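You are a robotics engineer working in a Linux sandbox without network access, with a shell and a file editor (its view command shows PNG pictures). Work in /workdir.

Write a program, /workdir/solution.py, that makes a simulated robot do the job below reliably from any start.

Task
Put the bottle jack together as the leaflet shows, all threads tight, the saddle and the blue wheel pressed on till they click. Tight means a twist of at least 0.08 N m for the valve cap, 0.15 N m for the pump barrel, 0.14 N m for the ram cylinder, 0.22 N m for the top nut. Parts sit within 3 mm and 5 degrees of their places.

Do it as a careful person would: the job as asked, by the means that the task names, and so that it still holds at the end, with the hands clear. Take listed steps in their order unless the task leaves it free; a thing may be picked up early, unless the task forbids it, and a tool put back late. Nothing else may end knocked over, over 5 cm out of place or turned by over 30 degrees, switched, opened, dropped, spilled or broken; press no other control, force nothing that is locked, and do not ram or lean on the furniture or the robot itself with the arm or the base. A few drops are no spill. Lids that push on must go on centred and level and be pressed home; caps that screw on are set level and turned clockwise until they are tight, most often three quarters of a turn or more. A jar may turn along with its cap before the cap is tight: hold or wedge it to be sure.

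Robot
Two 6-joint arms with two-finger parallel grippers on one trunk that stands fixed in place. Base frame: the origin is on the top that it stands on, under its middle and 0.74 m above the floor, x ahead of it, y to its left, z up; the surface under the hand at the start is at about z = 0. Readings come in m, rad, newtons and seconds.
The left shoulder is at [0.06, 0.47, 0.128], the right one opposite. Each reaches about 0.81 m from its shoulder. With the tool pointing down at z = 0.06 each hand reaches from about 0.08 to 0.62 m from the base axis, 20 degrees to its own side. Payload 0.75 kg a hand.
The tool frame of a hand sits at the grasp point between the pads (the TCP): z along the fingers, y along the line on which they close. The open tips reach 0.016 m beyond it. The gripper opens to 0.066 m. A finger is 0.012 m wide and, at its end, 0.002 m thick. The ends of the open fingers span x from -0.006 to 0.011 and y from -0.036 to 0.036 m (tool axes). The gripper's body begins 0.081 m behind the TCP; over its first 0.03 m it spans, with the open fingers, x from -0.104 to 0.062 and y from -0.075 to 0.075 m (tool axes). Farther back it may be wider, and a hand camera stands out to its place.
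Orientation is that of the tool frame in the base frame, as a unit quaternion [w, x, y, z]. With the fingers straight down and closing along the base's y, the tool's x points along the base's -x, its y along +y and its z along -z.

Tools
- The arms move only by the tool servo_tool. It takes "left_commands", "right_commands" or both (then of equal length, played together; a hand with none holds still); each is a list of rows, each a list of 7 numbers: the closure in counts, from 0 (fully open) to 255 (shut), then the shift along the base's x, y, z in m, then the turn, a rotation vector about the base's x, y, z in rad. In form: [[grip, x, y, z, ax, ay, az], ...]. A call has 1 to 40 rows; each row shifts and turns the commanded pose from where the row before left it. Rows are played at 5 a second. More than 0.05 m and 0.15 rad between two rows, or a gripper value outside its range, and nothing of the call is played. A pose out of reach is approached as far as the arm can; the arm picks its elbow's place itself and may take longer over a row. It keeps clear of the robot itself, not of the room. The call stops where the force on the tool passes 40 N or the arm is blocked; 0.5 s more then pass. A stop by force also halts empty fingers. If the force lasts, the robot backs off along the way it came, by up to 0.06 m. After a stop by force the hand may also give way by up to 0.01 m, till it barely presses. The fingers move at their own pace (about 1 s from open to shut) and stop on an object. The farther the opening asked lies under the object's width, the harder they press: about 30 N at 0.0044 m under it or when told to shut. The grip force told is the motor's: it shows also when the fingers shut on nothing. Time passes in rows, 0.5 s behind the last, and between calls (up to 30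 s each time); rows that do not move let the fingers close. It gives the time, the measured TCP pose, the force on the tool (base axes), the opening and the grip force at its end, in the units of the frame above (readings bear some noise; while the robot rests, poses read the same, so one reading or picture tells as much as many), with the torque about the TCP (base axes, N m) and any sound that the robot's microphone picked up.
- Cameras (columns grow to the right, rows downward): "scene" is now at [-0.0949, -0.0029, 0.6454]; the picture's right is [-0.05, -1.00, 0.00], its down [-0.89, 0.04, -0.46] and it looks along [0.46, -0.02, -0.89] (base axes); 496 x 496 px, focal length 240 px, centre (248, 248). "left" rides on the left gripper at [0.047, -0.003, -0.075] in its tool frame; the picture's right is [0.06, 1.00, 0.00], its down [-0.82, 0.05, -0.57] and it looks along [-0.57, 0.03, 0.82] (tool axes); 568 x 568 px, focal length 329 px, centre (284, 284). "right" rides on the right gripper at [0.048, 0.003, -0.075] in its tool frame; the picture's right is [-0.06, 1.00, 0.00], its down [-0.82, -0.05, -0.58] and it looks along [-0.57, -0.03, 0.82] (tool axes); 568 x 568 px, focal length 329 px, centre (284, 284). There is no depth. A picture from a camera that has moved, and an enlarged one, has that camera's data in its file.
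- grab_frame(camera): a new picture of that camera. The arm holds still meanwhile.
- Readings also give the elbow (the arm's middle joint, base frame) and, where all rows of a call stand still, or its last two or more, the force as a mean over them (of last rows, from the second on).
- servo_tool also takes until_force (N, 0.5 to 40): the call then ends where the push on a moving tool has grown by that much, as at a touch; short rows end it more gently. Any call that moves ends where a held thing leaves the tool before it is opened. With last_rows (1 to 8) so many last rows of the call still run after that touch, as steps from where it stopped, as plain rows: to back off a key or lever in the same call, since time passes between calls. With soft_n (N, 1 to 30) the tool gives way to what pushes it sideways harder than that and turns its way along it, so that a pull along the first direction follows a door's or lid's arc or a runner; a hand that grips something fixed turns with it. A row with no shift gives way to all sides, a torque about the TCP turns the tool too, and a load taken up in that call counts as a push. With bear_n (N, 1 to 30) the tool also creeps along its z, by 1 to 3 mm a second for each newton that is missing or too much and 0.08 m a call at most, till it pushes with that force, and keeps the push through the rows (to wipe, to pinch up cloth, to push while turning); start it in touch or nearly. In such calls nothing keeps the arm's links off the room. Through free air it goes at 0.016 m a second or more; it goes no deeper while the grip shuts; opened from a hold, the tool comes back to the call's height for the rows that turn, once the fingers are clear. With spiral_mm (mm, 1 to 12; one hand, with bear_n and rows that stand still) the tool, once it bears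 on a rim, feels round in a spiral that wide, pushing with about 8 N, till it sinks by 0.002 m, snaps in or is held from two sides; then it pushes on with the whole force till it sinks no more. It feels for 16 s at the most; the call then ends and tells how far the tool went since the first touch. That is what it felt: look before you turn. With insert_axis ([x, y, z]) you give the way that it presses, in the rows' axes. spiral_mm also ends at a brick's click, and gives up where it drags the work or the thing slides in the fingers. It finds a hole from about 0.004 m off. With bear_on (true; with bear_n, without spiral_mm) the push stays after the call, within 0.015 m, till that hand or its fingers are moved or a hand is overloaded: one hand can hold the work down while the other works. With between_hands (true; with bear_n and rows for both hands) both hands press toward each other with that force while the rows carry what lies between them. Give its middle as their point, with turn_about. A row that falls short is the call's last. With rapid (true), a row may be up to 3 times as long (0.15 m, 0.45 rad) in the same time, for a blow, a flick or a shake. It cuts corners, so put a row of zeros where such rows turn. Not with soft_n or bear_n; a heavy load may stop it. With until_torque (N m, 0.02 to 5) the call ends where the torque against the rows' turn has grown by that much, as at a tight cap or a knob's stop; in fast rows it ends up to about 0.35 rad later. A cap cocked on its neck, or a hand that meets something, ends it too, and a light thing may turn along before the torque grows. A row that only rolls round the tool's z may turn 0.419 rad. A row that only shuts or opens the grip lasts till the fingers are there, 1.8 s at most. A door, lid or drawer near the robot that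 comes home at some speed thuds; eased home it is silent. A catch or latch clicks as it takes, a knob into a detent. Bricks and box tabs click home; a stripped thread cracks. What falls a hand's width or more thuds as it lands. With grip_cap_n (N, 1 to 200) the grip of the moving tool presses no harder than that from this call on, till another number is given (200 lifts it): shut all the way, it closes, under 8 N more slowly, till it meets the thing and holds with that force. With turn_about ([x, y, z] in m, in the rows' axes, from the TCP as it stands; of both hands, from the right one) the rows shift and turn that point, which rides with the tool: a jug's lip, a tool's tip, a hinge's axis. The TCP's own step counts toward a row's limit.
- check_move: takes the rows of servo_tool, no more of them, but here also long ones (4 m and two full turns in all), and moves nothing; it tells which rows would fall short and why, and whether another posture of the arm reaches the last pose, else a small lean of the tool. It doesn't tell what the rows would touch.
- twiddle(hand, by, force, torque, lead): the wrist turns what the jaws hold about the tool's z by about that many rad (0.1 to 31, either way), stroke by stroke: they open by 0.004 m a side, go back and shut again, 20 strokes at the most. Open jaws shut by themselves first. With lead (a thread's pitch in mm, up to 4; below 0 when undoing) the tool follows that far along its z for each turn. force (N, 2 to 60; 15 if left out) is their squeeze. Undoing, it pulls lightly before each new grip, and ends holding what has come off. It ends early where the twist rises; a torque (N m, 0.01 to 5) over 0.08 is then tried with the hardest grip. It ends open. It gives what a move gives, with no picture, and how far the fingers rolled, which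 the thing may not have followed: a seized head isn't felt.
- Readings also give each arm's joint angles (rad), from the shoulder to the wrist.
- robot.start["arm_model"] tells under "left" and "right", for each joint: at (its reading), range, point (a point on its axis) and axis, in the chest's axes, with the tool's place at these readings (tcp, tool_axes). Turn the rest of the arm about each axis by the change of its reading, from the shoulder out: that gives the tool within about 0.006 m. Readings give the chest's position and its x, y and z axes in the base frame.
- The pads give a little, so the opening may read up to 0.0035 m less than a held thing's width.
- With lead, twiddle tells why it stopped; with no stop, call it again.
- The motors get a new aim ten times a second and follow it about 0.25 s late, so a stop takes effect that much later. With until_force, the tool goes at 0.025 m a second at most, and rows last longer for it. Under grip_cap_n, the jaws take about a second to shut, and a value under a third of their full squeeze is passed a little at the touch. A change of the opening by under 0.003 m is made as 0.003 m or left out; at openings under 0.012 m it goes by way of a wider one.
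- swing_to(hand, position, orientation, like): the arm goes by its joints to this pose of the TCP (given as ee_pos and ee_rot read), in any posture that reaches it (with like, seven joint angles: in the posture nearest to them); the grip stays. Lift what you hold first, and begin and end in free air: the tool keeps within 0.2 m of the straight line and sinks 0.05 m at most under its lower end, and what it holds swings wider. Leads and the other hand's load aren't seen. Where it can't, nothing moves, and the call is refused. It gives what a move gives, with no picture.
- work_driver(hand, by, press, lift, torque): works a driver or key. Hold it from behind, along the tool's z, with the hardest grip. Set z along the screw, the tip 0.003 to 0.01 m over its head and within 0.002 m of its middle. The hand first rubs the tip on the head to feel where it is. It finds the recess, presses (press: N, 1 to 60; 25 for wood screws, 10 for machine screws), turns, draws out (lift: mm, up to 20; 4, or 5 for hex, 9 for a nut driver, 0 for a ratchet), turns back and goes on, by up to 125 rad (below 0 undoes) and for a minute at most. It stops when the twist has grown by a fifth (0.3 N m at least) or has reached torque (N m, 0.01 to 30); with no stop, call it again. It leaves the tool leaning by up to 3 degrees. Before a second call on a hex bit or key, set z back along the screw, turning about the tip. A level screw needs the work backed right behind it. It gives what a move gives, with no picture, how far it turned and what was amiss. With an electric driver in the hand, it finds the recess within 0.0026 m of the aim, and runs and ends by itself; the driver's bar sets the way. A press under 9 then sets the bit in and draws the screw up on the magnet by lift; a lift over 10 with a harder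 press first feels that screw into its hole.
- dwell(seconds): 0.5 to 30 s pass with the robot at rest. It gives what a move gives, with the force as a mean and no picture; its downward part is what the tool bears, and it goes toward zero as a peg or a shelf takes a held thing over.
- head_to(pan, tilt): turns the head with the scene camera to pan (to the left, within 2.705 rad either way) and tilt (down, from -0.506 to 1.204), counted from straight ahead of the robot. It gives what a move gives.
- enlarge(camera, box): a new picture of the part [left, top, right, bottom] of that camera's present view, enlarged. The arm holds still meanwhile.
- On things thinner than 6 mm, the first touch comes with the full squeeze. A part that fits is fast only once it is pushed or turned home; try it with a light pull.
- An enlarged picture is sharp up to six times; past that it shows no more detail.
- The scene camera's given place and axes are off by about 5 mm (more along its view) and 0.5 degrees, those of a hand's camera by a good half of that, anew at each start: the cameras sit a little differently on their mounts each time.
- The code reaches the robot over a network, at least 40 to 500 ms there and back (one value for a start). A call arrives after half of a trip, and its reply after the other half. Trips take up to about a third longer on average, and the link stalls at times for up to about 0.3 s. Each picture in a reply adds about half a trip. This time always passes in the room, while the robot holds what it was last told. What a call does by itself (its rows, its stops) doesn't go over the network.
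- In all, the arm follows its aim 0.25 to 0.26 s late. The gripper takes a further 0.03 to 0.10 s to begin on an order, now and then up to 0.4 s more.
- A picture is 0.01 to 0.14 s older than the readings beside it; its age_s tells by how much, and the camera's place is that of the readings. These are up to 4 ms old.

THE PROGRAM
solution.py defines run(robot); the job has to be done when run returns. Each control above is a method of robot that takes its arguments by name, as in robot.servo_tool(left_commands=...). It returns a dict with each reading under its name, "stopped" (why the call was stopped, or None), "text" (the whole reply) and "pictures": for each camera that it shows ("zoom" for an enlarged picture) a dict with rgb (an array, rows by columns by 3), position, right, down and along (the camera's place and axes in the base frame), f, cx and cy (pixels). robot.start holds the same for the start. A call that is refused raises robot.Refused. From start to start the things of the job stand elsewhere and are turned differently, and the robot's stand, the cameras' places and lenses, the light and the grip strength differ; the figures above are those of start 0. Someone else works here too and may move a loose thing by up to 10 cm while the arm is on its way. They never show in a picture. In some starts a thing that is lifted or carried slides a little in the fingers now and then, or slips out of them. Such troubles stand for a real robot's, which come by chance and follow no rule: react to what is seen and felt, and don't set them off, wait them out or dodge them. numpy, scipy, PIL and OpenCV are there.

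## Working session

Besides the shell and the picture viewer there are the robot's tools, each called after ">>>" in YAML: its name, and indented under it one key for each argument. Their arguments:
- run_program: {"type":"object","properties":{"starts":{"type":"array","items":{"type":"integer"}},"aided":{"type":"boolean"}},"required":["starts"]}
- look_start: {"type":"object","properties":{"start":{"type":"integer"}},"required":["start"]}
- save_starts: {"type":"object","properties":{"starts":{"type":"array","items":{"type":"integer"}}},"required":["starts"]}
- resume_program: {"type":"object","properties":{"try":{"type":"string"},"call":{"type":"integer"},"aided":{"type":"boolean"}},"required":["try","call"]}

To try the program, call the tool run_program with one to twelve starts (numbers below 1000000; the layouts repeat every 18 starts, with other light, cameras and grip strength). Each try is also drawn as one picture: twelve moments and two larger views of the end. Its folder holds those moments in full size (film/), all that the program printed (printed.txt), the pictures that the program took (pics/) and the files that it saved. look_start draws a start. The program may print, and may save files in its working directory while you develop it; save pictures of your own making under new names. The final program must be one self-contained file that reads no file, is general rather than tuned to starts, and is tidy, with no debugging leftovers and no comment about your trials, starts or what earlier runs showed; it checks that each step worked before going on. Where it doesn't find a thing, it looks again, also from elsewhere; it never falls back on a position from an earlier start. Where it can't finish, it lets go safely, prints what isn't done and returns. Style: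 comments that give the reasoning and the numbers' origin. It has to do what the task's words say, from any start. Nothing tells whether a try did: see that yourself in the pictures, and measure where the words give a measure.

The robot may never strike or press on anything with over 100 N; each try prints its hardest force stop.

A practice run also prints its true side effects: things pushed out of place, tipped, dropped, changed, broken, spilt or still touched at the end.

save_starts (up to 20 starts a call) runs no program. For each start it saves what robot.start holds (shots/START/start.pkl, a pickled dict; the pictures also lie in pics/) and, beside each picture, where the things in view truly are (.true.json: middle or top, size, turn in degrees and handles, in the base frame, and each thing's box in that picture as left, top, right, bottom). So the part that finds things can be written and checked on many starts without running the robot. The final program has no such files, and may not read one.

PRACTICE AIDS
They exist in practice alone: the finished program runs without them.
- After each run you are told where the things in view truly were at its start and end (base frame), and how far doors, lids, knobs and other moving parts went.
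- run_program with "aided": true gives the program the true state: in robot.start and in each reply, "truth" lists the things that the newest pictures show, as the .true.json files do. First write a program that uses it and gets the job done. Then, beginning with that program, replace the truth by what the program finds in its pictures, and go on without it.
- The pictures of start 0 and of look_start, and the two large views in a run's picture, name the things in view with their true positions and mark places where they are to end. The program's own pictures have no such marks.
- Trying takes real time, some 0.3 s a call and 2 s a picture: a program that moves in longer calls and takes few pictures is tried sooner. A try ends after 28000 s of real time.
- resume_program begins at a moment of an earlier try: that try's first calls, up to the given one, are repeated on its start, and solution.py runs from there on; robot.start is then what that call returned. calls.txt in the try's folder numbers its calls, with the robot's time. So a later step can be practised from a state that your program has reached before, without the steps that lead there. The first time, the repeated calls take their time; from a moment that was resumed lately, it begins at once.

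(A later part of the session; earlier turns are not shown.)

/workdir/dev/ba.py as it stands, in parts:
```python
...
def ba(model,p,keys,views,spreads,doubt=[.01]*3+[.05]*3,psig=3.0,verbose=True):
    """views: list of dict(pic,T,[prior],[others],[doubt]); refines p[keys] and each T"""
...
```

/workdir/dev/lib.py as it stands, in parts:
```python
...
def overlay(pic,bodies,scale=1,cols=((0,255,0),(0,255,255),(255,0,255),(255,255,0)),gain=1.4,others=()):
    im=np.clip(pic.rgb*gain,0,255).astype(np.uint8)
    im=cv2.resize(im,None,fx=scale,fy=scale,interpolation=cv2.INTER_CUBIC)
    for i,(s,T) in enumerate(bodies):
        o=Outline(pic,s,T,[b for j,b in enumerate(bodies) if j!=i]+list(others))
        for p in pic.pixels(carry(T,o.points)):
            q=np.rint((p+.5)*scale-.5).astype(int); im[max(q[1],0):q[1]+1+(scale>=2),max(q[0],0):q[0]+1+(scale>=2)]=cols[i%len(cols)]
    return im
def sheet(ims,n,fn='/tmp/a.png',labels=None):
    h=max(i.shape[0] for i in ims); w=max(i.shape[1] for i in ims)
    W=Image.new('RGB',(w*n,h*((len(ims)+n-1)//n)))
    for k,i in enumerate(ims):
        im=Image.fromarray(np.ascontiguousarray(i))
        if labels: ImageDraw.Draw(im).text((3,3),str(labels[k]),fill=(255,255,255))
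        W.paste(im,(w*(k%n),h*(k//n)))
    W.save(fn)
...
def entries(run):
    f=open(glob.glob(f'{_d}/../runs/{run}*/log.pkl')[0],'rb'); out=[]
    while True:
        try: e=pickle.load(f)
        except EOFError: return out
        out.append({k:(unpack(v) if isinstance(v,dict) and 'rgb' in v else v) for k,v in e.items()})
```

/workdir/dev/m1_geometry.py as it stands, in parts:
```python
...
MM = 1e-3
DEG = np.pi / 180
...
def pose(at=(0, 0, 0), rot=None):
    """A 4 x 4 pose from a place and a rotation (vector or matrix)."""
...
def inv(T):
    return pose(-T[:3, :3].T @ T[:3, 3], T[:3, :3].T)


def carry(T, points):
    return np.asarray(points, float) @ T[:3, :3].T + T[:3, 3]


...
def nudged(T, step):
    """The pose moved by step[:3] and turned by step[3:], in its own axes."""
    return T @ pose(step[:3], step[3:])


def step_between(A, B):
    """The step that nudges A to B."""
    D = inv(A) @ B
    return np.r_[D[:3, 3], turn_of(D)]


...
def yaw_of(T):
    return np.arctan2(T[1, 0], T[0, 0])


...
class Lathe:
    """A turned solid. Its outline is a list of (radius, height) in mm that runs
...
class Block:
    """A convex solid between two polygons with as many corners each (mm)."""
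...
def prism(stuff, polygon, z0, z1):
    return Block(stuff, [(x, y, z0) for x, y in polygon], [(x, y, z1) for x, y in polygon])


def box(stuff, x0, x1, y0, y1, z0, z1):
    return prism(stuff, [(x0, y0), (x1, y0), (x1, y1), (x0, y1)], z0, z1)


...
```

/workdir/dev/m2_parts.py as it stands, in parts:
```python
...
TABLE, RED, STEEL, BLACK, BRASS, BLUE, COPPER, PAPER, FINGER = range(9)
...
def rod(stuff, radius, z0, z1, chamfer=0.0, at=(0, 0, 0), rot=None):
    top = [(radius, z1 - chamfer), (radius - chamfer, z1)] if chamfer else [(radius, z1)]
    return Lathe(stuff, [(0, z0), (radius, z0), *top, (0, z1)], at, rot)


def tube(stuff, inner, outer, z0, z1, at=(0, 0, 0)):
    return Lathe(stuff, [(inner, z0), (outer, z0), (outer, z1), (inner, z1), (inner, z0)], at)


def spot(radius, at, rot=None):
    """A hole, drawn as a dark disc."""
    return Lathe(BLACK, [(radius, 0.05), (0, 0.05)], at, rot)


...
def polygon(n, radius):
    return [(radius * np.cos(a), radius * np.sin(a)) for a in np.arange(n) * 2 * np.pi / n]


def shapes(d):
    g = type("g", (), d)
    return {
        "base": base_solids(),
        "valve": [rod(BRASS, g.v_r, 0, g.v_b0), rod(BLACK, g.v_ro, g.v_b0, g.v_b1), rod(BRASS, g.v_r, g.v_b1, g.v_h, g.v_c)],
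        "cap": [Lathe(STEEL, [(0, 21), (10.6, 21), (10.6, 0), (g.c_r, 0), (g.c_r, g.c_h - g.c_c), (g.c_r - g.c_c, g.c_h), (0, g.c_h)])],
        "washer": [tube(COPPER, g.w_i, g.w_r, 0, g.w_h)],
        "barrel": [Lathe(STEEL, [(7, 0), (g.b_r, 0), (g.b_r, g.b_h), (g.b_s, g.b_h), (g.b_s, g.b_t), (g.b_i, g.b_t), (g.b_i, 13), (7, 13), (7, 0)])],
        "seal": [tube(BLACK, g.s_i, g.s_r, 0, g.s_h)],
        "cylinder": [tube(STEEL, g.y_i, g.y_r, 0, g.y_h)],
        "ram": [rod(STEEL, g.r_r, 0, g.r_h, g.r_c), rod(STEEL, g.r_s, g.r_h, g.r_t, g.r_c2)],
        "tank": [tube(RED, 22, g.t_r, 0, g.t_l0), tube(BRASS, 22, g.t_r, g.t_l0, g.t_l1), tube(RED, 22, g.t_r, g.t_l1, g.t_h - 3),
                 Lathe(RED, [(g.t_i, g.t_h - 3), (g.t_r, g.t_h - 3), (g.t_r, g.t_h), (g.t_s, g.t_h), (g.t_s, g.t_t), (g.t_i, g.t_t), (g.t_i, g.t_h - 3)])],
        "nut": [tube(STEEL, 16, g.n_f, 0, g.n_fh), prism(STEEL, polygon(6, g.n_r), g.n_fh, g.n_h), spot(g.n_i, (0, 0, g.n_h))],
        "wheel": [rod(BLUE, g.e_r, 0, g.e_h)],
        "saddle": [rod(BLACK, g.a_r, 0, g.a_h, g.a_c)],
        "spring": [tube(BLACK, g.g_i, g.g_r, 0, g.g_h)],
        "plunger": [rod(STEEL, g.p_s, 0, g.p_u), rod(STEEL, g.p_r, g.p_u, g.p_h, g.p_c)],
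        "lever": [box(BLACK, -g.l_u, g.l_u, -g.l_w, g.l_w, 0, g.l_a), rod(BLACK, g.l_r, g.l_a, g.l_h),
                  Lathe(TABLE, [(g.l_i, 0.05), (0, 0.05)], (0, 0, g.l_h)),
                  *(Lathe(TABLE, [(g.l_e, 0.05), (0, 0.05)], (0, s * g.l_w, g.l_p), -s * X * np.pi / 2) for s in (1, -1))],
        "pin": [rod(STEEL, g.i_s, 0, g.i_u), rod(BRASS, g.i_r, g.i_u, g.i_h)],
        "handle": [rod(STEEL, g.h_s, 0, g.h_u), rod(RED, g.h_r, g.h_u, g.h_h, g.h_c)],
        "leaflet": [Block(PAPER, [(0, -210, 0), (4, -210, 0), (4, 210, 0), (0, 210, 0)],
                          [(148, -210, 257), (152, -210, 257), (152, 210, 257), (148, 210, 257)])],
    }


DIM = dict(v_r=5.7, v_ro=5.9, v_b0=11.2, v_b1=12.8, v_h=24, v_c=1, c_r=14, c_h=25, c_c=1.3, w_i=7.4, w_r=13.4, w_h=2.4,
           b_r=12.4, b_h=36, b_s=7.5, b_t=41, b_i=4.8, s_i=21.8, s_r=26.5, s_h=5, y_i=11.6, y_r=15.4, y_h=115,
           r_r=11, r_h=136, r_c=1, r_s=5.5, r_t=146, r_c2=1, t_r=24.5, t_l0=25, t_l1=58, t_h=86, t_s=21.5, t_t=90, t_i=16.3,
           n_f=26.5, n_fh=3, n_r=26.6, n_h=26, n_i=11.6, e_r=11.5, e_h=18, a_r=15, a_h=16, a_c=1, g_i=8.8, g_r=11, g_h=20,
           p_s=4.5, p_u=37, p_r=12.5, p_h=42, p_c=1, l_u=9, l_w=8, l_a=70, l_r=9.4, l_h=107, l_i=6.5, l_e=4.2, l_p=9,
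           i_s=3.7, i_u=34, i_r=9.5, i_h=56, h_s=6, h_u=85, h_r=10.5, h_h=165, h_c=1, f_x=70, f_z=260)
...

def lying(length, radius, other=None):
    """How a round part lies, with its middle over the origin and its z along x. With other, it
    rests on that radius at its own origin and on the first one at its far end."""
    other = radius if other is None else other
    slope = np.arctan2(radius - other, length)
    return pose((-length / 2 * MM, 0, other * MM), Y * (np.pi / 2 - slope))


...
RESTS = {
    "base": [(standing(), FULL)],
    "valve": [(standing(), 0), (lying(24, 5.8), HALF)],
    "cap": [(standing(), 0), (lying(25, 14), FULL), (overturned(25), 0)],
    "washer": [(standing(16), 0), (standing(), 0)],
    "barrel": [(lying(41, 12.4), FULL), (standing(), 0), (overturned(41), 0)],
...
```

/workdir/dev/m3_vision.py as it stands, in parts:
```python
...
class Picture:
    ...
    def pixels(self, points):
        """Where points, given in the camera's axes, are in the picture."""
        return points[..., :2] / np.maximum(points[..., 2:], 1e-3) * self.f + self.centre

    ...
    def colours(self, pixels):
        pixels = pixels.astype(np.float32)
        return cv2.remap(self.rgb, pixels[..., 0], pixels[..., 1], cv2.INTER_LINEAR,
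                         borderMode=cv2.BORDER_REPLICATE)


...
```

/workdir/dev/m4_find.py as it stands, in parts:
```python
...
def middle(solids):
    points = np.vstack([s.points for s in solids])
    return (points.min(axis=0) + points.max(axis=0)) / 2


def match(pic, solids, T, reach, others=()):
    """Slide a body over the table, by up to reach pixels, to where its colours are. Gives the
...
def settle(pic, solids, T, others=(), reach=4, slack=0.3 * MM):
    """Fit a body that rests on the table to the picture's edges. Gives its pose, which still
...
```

View /tmp/a.png

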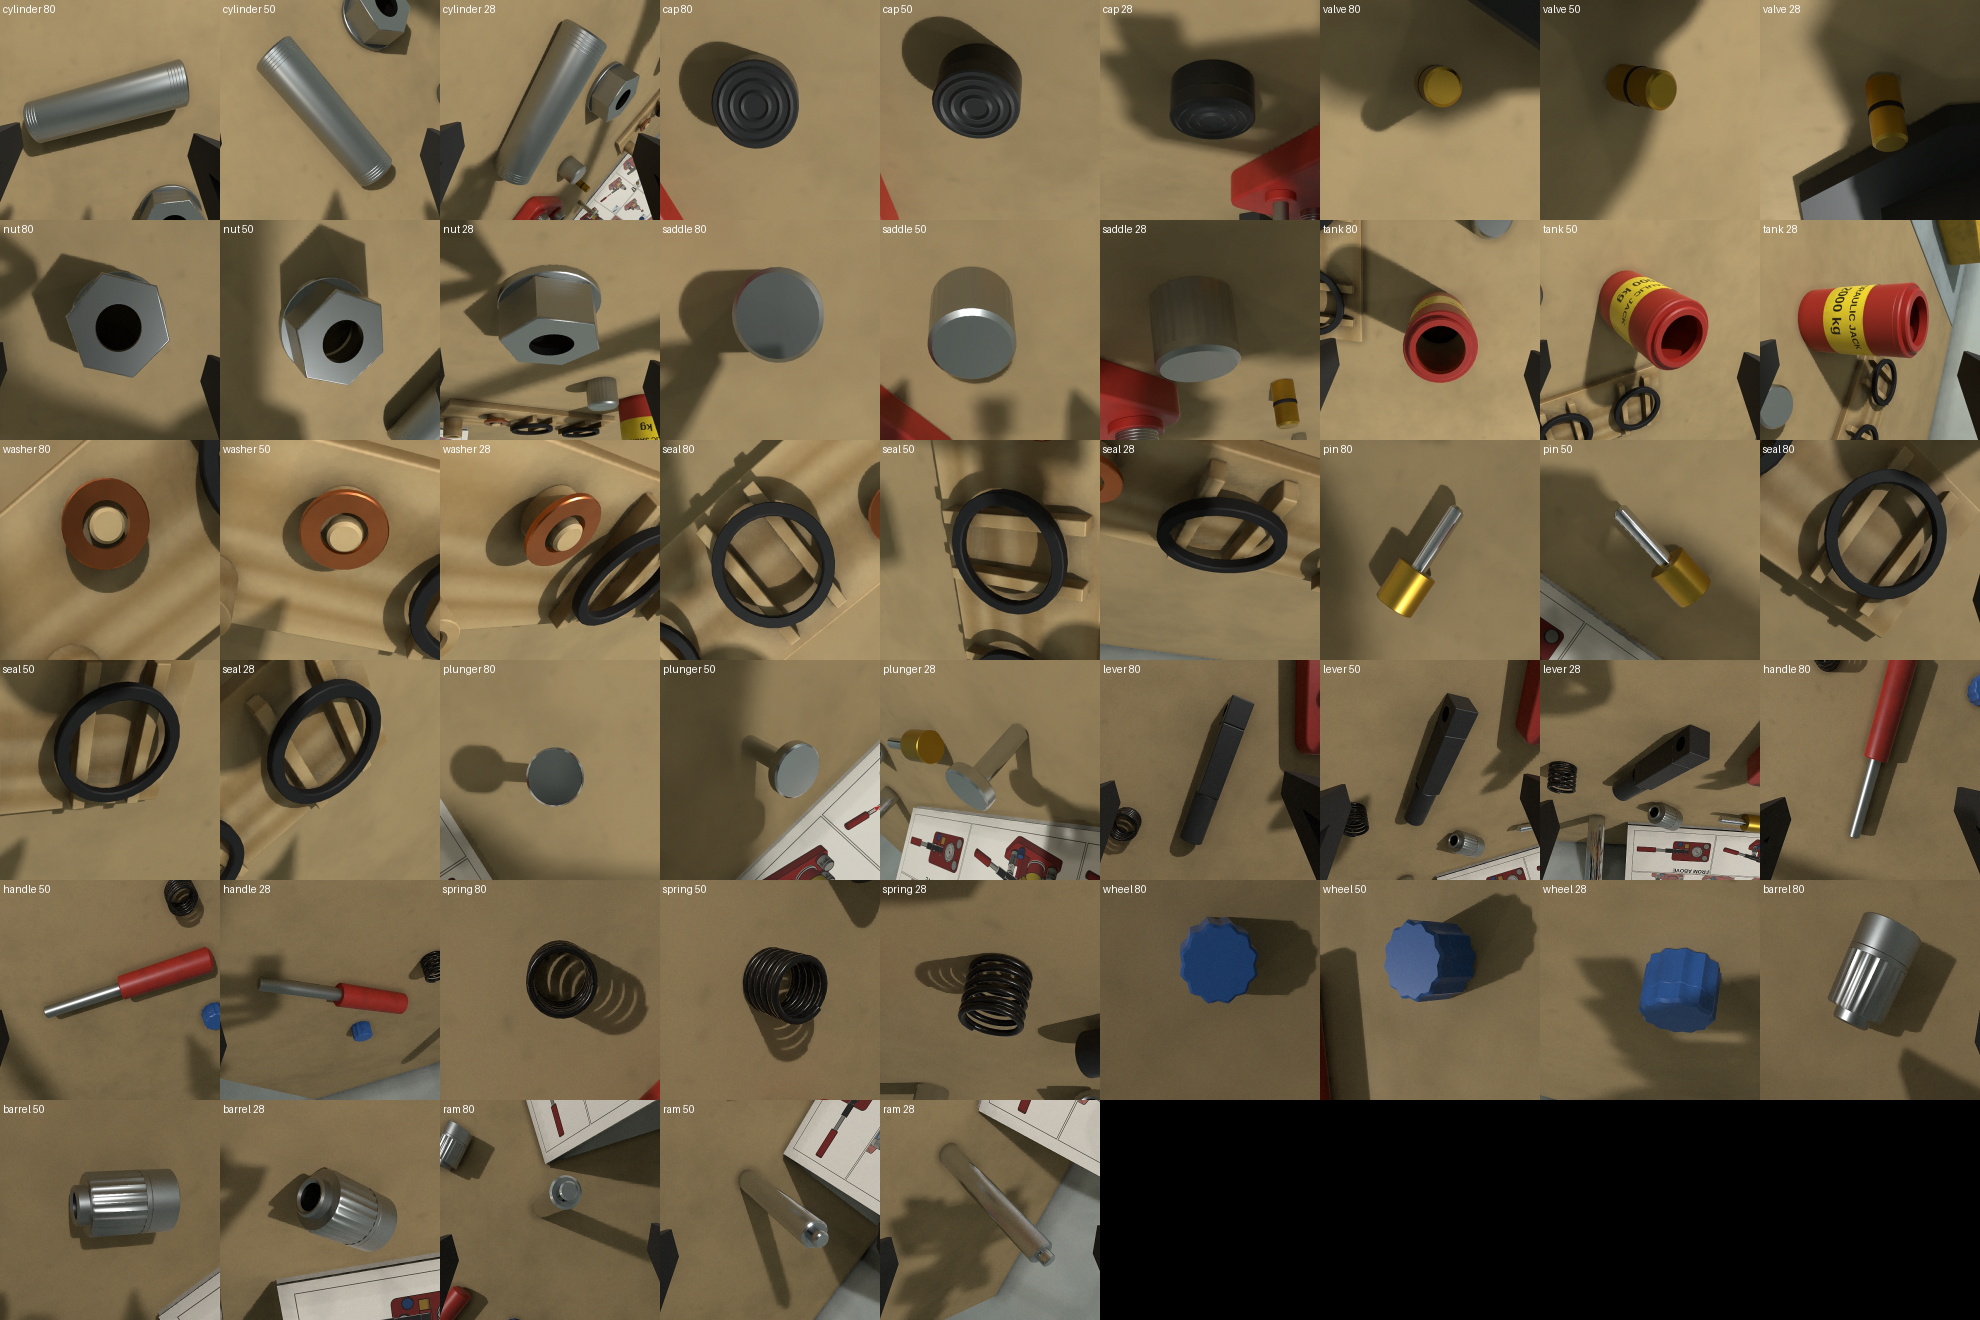

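```bash
cd /workdir/dev; export OMP_NUM_THREADS=1; cat > t_dims.py <<'EOF'
from lib import *
from ba import ba
E=[e for e in entries('011') if 'kind' in e]
for e in E: e['kind']={'cap':'saddle','saddle':'cap'}.get(e['kind'],e['kind'])
KEYS=dict(valve='v_r v_ro v_b0 v_b1 v_h v_c',cap='c_r c_h c_c',washer='w_i w_r w_h',barrel='b_r b_h b_s b_t b_i',seal='s_i s_r s_h',cylinder='y_r y_h',
 ram='r_r r_h r_s r_t',tank='t_r t_l0 t_l1 t_h t_s t_t t_i',nut='n_f n_fh n_r n_h n_i',wheel='e_r e_h',saddle='a_r a_h a_c',spring='g_i g_r g_h',
 plunger='p_s p_u p_r p_h',lever='l_u l_w l_a l_r l_h l_e l_p',pin='i_s i_u i_r i_h',handle='h_s h_u h_r h_h')
base_solids=lambda:[]
P=dict(DIM); P.update(eval(open('dims.txt').read()) if os.path.exists('dims.txt') else {})
ims=[]
for kind in sys.argv[1:] or KEYS:
    model=lambda p: shapes(p)[kind]
    groups=[e for e in E if e['kind']==kind]; groups=[groups[:3],groups[3:]] if kind=='seal' else [groups]
    views=[]
    for g in groups:
        Ts=[]
        for e in g:
            T=match(e['pic'],model(P),e['T'],150)[1]
            for reach in (24,10): T,s=settle(e['pic'],model(P),T,reach=reach)
            Ts.append(T)
        for e,T in zip(g,Ts): views.append(dict(pic=e['pic'],T=inv(e['pic'].T)@Ts[0],g=id(g),W=Ts[0]))
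    for it,sp in enumerate(([12,12],[8,8],[5,5],[3,3],[2,2],[2,2],[1.5,1.5])):
        for v in views: v['prior']=inv(v['pic'].T)@v['W']; v['doubt']=[.0012 if it<3 else .0005]*3+[.006]*3
        P=ba(model,P,KEYS[kind].split(),views,sp,verbose=it==6)
        for g in groups:
            vs=[v for v in views if v['g']==id(g)]; W=vs[0]['W']
            m=np.mean([step_between(W,v['pic'].T@v['T']) for v in vs],0); N=nudged(W,m)
            if RESTS[kind][0][0][2,2]>.9: N=pose([*N[:2,3],W[2,3]],Z*yaw_of(N))
            for v in vs: v['W']=N
    print('   ',kind,'at',carry(views[0]['W'],middle(model(P)))*1e3,'axis',views[0]['W'][:3,2]*100,[ (step_between(v['W'],v['pic'].T@v['T'])[:3]*1e3).round(1).tolist() for v in views[:3]])
    ims+=[cv2.resize(overlay(v['pic'],[(model(P),v['T'])],gain=1.4),(400,400),interpolation=cv2.INTER_AREA) for v in views[1:3]]
open('dims.txt','w').write(repr({k:round(v,2) for k,v in P.items()}))
sheet(ims[:16],4,'/tmp/a.png'); 
if ims[16:]: sheet(ims[16:],4,'/tmp/b.png')
EOF
time python3 t_dims.py
```

```text
share 0.719 v_r=6.00 v_ro=6.34 v_b0=11.79 v_b1=11.78 v_h=23.15 v_c=0.99
    valve at [187.57 436.3   11.57] axis [  0.   0. 100.] [[-0.2, -0.0, 0.3], [0.2, 0.0, -0.2], [0.0, -0.0, -0.2]]
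share 0.665 c_r=14.40 c_h=24.70 c_c=1.51
    cap at [264.62 201.4   12.35] axis [  0.   0. 100.] [[0.1, -0.3, 0.0], [0.1, -0.0, 0.0], [-0.2, 0.3, -0.6]]
share 0.654 w_i=7.52 w_r=14.06 w_h=0.00
    washer at [425.93 327.22  16.  ] axis [  0.   0. 100.] [[0.1, -0.3, -0.0], [-0.0, -0.0, -0.0], [-0.1, 0.3, 0.4]]
share 0.591 b_r=12.79 b_h=35.56 b_s=7.96 b_t=40.52 b_i=5.48
    barrel at [453.59 -64.79  12.31] axis [-73.57 -67.73  -0.4 ] [[-0.4, 0.0, -0.0], [0.1, -0.1, 0.2], [0.2, 0.1, -0.2]]
share 0.802 s_i=22.03 s_r=27.26 s_h=4.00
    seal at [448.12 382.75  18.  ] axis [  0.   0. 100.] [[0.6, 0.2, -0.2], [-0.1, -0.2, -0.5], [-0.5, 0.0, -0.5]]
share 0.716 y_r=15.98 y_h=113.67(±0.2)
    cylinder at [116.96 238.8   14.69] axis [-24.89  96.85   0.24] [[0.3, -0.3, 0.1], [0.2, -0.1, -0.4], [-0.5, 0.4, 0.3]]
share 0.606 r_r=10.99 r_h=136.22(±0.3) r_s=6.00 r_t=145.56(±0.3)
    ram at [ 525.87 -145.11   72.78] axis [  0.   0. 100.] [[-0.0, 0.3, 0.1], [-0.0, -0.0, 0.0], [0.0, -0.3, 0.0]]
share 0.653 t_r=25.46 t_l0=24.62 t_l1=58.80(±0.2) t_h=84.01(±0.2) t_s=20.46 t_t=88.97(±0.2) t_i=16.58
    tank at [346.2  478.34  44.49] axis [  0.   0. 100.] [[0.2, -0.0, -0.1], [0.0, 0.1, 0.1], [-0.3, -0.1, -0.3]]
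share 0.707 n_f=27.59 n_fh=1.09 n_r=27.13 n_h=22.84 n_i=11.76
    nut at [212.37 296.08  11.45] axis [  0.   0. 100.] [[0.0, 0.1, 0.5], [-0.9, 0.3, 0.1], [0.9, -0.4, 1.5]]
share 0.424 e_r=12.49 e_h=16.35
    wheel at [ 452.25 -269.77    8.18] axis [  0.   0. 100.] [[0.4, -0.2, -0.3], [0.2, 0.3, -0.1], [-0.6, -0.1, 0.5]]
share 0.553 a_r=15.86 a_h=15.91 a_c=1.44
    saddle at [179.57  44.69   7.95] axis [  0.   0. 100.] [[0.1, 1.3, -0.8], [-0.1, -1.2, 0.5], [0.0, -0.1, -0.1]]
share 0.688 g_i=9.03 g_r=11.21 g_h=18.89
    spring at [ 366.42 -162.24    9.45] axis [  0.   0. 100.] [[-0.4, -0.3, -0.2], [0.8, 0.1, 0.3], [-0.4, 0.2, 0.3]]
share 0.597 p_s=4.97 p_u=40.08(±0.2) p_r=12.34 p_h=41.07
    plunger at [474.14 132.91  20.54] axis [  0.   0. 100.] [[0.5, -0.1, -1.2], [-0.3, -0.6, 0.8], [-0.2, 0.7, -0.5]]
share 0.781 l_u=8.62 l_w=7.88 l_a=68.75(±0.2) l_r=9.43 l_h=106.80(±0.3) l_e=4.49 l_p=8.90
    lever at [336.56 -91.26   8.81] axis [ 90.56 -42.39   1.08] [[0.2, -0.1, 0.3], [-0.1, 0.0, -0.2], [-0.1, 0.0, -0.2]]
share 0.562 i_s=2.71 i_u=34.23 i_r=10.30 i_h=55.36
    pin at [464.18  29.04   9.48] axis [14.89 98.88  0.68] [[-0.1, 0.3, 0.2], [0.1, -0.3, -0.2]]
share 0.706 h_s=6.05 h_u=79.29(±0.2) h_r=11.27 h_h=162.18(±0.3)
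    handle at [ 344.98 -251.51   11.51] axis [83.33 55.28  0.98] [[0.2, 0.2, 0.5], [0.5, 0.0, -0.3], [-0.6, -0.3, -0.2]]
real	0m26.234s
user	0m24.920s
sys	0m0.489s
```

```bash
cd /workdir/dev; export OMP_NUM_THREADS=1; python3 - <<'EOF'
P=eval(open('dims.txt').read()); P.update(v_b0=10.2,v_b1=12.8,w_h=2.4,n_fh=3,n_h=25,p_u=37,p_h=41.5,i_s=3.9,s_h=4.8,v_h=23.6)
open('dims.txt','w').write(repr(P))
s=open('t_dims.py').read()
s=s.replace("        P=ba(model,P,KEYS[kind].split(),views,sp,verbose=it==6)","        P=ba(model,P,KEYS[kind].split() if it>=3 else KEYS[kind].split()[:1],views,sp,verbose=it==6)")
open('t_dims.py','w').write(s)
EOF
python3 t_dims.py valve washer nut plunger pin seal tank barrel
```

```text
share 0.773 v_r=6.02 v_ro=6.06 v_b0=9.97 v_b1=11.88 v_h=23.11 v_c=1.01
    valve at [187.62 436.3   11.55] axis [  0.   0. 100.] [[-0.2, 0.0, 0.2], [0.2, 0.0, -0.2], [0.0, -0.0, -0.1]]
share 0.691 w_i=7.40 w_r=13.87 w_h=1.95
    washer at [425.22 326.75  16.98] axis [  0.   0. 100.] [[0.4, 0.1, 0.2], [-0.3, 0.3, -0.3], [-0.1, -0.4, -0.6]]
share 0.683 n_f=27.24 n_fh=3.36 n_r=26.71 n_h=25.71 n_i=11.58
    nut at [212.12 295.81  12.88] axis [  0.   0. 100.] [[0.2, -0.1, 0.1], [0.5, -0.0, -0.8], [-0.7, 0.1, -0.3]]
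share 0.597 p_s=4.97 p_u=35.15(±0.2) p_r=12.38 p_h=41.09(±0.2)
    plunger at [474.23 132.95  20.54] axis [  0.   0. 100.] [[0.4, -0.1, -0.7], [-0.2, -0.5, 0.4], [-0.2, 0.6, -0.5]]
share 0.564 i_s=3.11 i_u=34.24 i_r=10.36 i_h=55.49
    pin at [463.99  29.08   8.95] axis [16.31 98.64  1.87] [[-0.1, -0.1, 0.2], [0.1, 0.1, -0.2]]
share 0.803 s_i=22.03 s_r=27.26 s_h=4.00
    seal at [448.13 382.75  18.  ] axis [  0.   0. 100.] [[0.6, 0.2, -0.2], [-0.1, -0.2, -0.5], [-0.5, -0.0, -0.5]]
share 0.65 t_r=25.45 t_l0=24.62 t_l1=58.82(±0.2) t_h=84.03(±0.2) t_s=20.46 t_t=88.99(±0.2) t_i=16.58
    tank at [346.19 478.34  44.5 ] axis [  0.   0. 100.] [[0.2, -0.0, -0.1], [0.0, 0.1, 0.2], [-0.3, -0.1, -0.3]]
share 0.598 b_r=12.80 b_h=35.58 b_s=7.96 b_t=40.56 b_i=5.47
    barrel at [453.62 -64.81  12.26] axis [-73.66 -67.63  -0.14] [[-0.4, -0.0, 0.0], [0.2, -0.1, 0.1], [0.2, 0.1, -0.2]]
```

View /tmp/a.png

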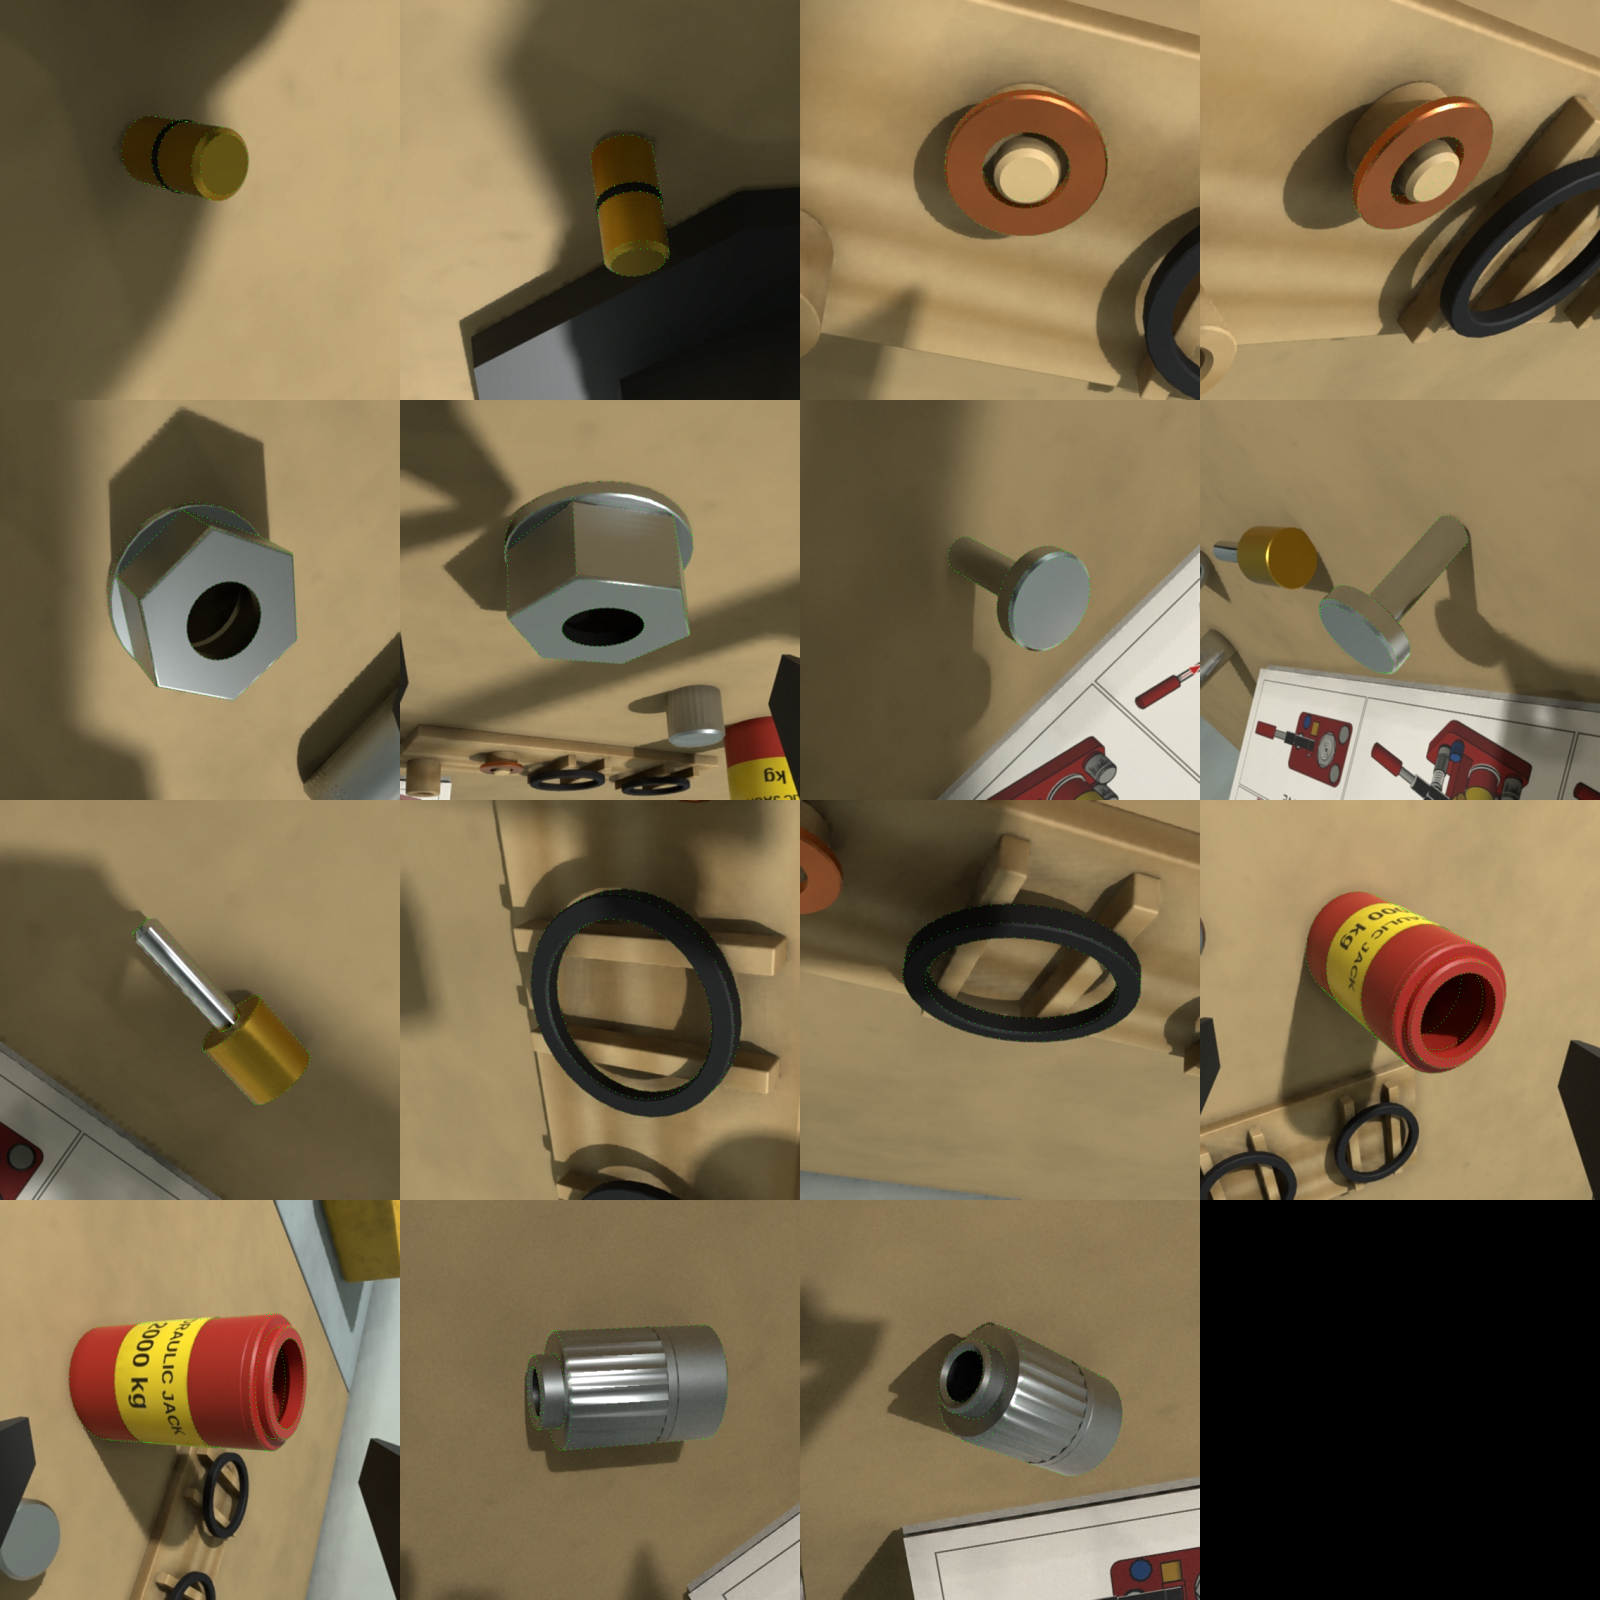

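```bash
cd /workdir/dev; export OMP_NUM_THREADS=1; python3 - <<'EOF'
s=open('m2_parts.py').read()
a=s.index('def shapes(d):'); b=s.index('def lying(')
s=s[:a]+'''def hole(radius, at, rot=None):
    """A hole in a black part."""
    return Lathe(TABLE, [(radius, 0.05), (0, 0.05)], at, rot)


SHAPE = {
    "base": base_solids(),
    "valve": [rod(BRASS, 6, 0.4, 10.2), rod(BLACK, 6.05, 10.2, 12.2), rod(BRASS, 6, 12.2, 23.6, 1)],
    "cap": [Lathe(STEEL, [(0, 21), (10.6, 21), (10.6, 0), (14.4, 0), (14.4, 23.5), (12.9, 25), (0, 25)])],
    "washer": [tube(COPPER, 7.4, 13.9, 0.2, 2.2)],
    "barrel": [tube(STEEL, 7.2, 12.8, 0.2, 13), tube(STEEL, 5.4, 12.8, 13, 35.8), tube(STEEL, 5.4, 8, 35.8, 40.8)],
    "seal": [tube(BLACK, 22, 27.25, 0.5, 4.5)],
    "cylinder": [tube(STEEL, 11.6, 16, 0.6, 114.4)],
    "ram": [rod(STEEL, 11, 0, 136.4, 1), rod(STEEL, 6, 136.4, 146, 1)],
    "tank": [tube(RED, 22, 25.45, 0.4, 25), tube(BRASS, 22, 25.45, 25, 59), tube(RED, 22, 25.45, 59, 80),
             tube(RED, 16.6, 25.45, 80, 84.5), tube(RED, 16.6, 20.5, 84.5, 89.5)],
    "nut": [tube(STEEL, 16.4, 27.2, 0.2, 3.5), prism(STEEL, polygon(6, 26.7), 3.5, 25.9), spot(11.6, (0, 0, 25.9))],
    "wheel": [rod(BLUE, 12.4, 0, 16.6)],
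    "saddle": [rod(BLACK, 15.9, 0, 16, 1.4)],
    "spring": [tube(BLACK, 9, 11.2, 0.4, 19.4)],
    "plunger": [rod(STEEL, 5, 0.3, 35.6), rod(STEEL, 12.4, 35.6, 41.7, 0.8)],
    "lever": [box(BLACK, -8.7, 8.7, -7.9, 7.9, 0, 69), rod(BLACK, 9.4, 69, 107), hole(6.5, (0, 0, 107)),
              hole(4.5, (0, 7.9, 9), -X * np.pi / 2), hole(4.5, (0, -7.9, 9), X * np.pi / 2)],
    "pin": [rod(STEEL, 3.9, 0.3, 34.3), rod(BRASS, 10.3, 34.3, 55.7)],
    "handle": [rod(STEEL, 6, 0.3, 80), rod(RED, 11.25, 80, 163.5, 1.5)],
    # An A3 sheet on a stand that leans back by 30 degrees.
    "leaflet": [Block(PAPER, [(0, -210, 0), (150, -210, 0), (150, 210, 0), (0, 210, 0)],
                      [(148, -210, 257), (152, -210, 257), (152, 210, 257), (148, 210, 257)])],
}


'''+s[b:]
open('m2_parts.py','w').write(s)
EOF
python3 - <<'EOF'
from lib import *
E=entries('011'); R=[e for e in E if e['text']=='rack']
F=pose((.4481,.3828,0),Z*-96*DEG)
xs,ys=np.arange(-150,190,.5)*MM,np.arange(-70,70,.5)*MM
ims=[]
for e,z in ((R[0],0),(R[0],.006),(R[0],.016),(R[1],.006),(R[1],.016),(R[2],.006)):
    g=np.stack([*np.meshgrid(xs,ys),np.full((len(ys),len(xs)),z)],-1); p=e['pic']
    im=np.clip(p.colours(p.pixels(carry(inv(p.T)@F,g)))*1.4,0,255).astype(np.uint8)
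    im[::4,20::40]=255; im[20::40,::4]=255; im[140,:]=(0,255,0); im[:,300]=(0,255,0); ims.append(im)
V=[e for e in E if e['text'].startswith('view right')]
for e in V[:2]: ims.append(cv2.resize(overlay(e['pic'],[(SHAPE['base'],inv(e['pic'].T)@pose((.2752,.0577,0),Z*-90.4*DEG)),(SHAPE['base'],e['seen'])]),None,fx=1,fy=1)[60:340])
sheet(ims,2)
EOF
```

```text
(no output)
```

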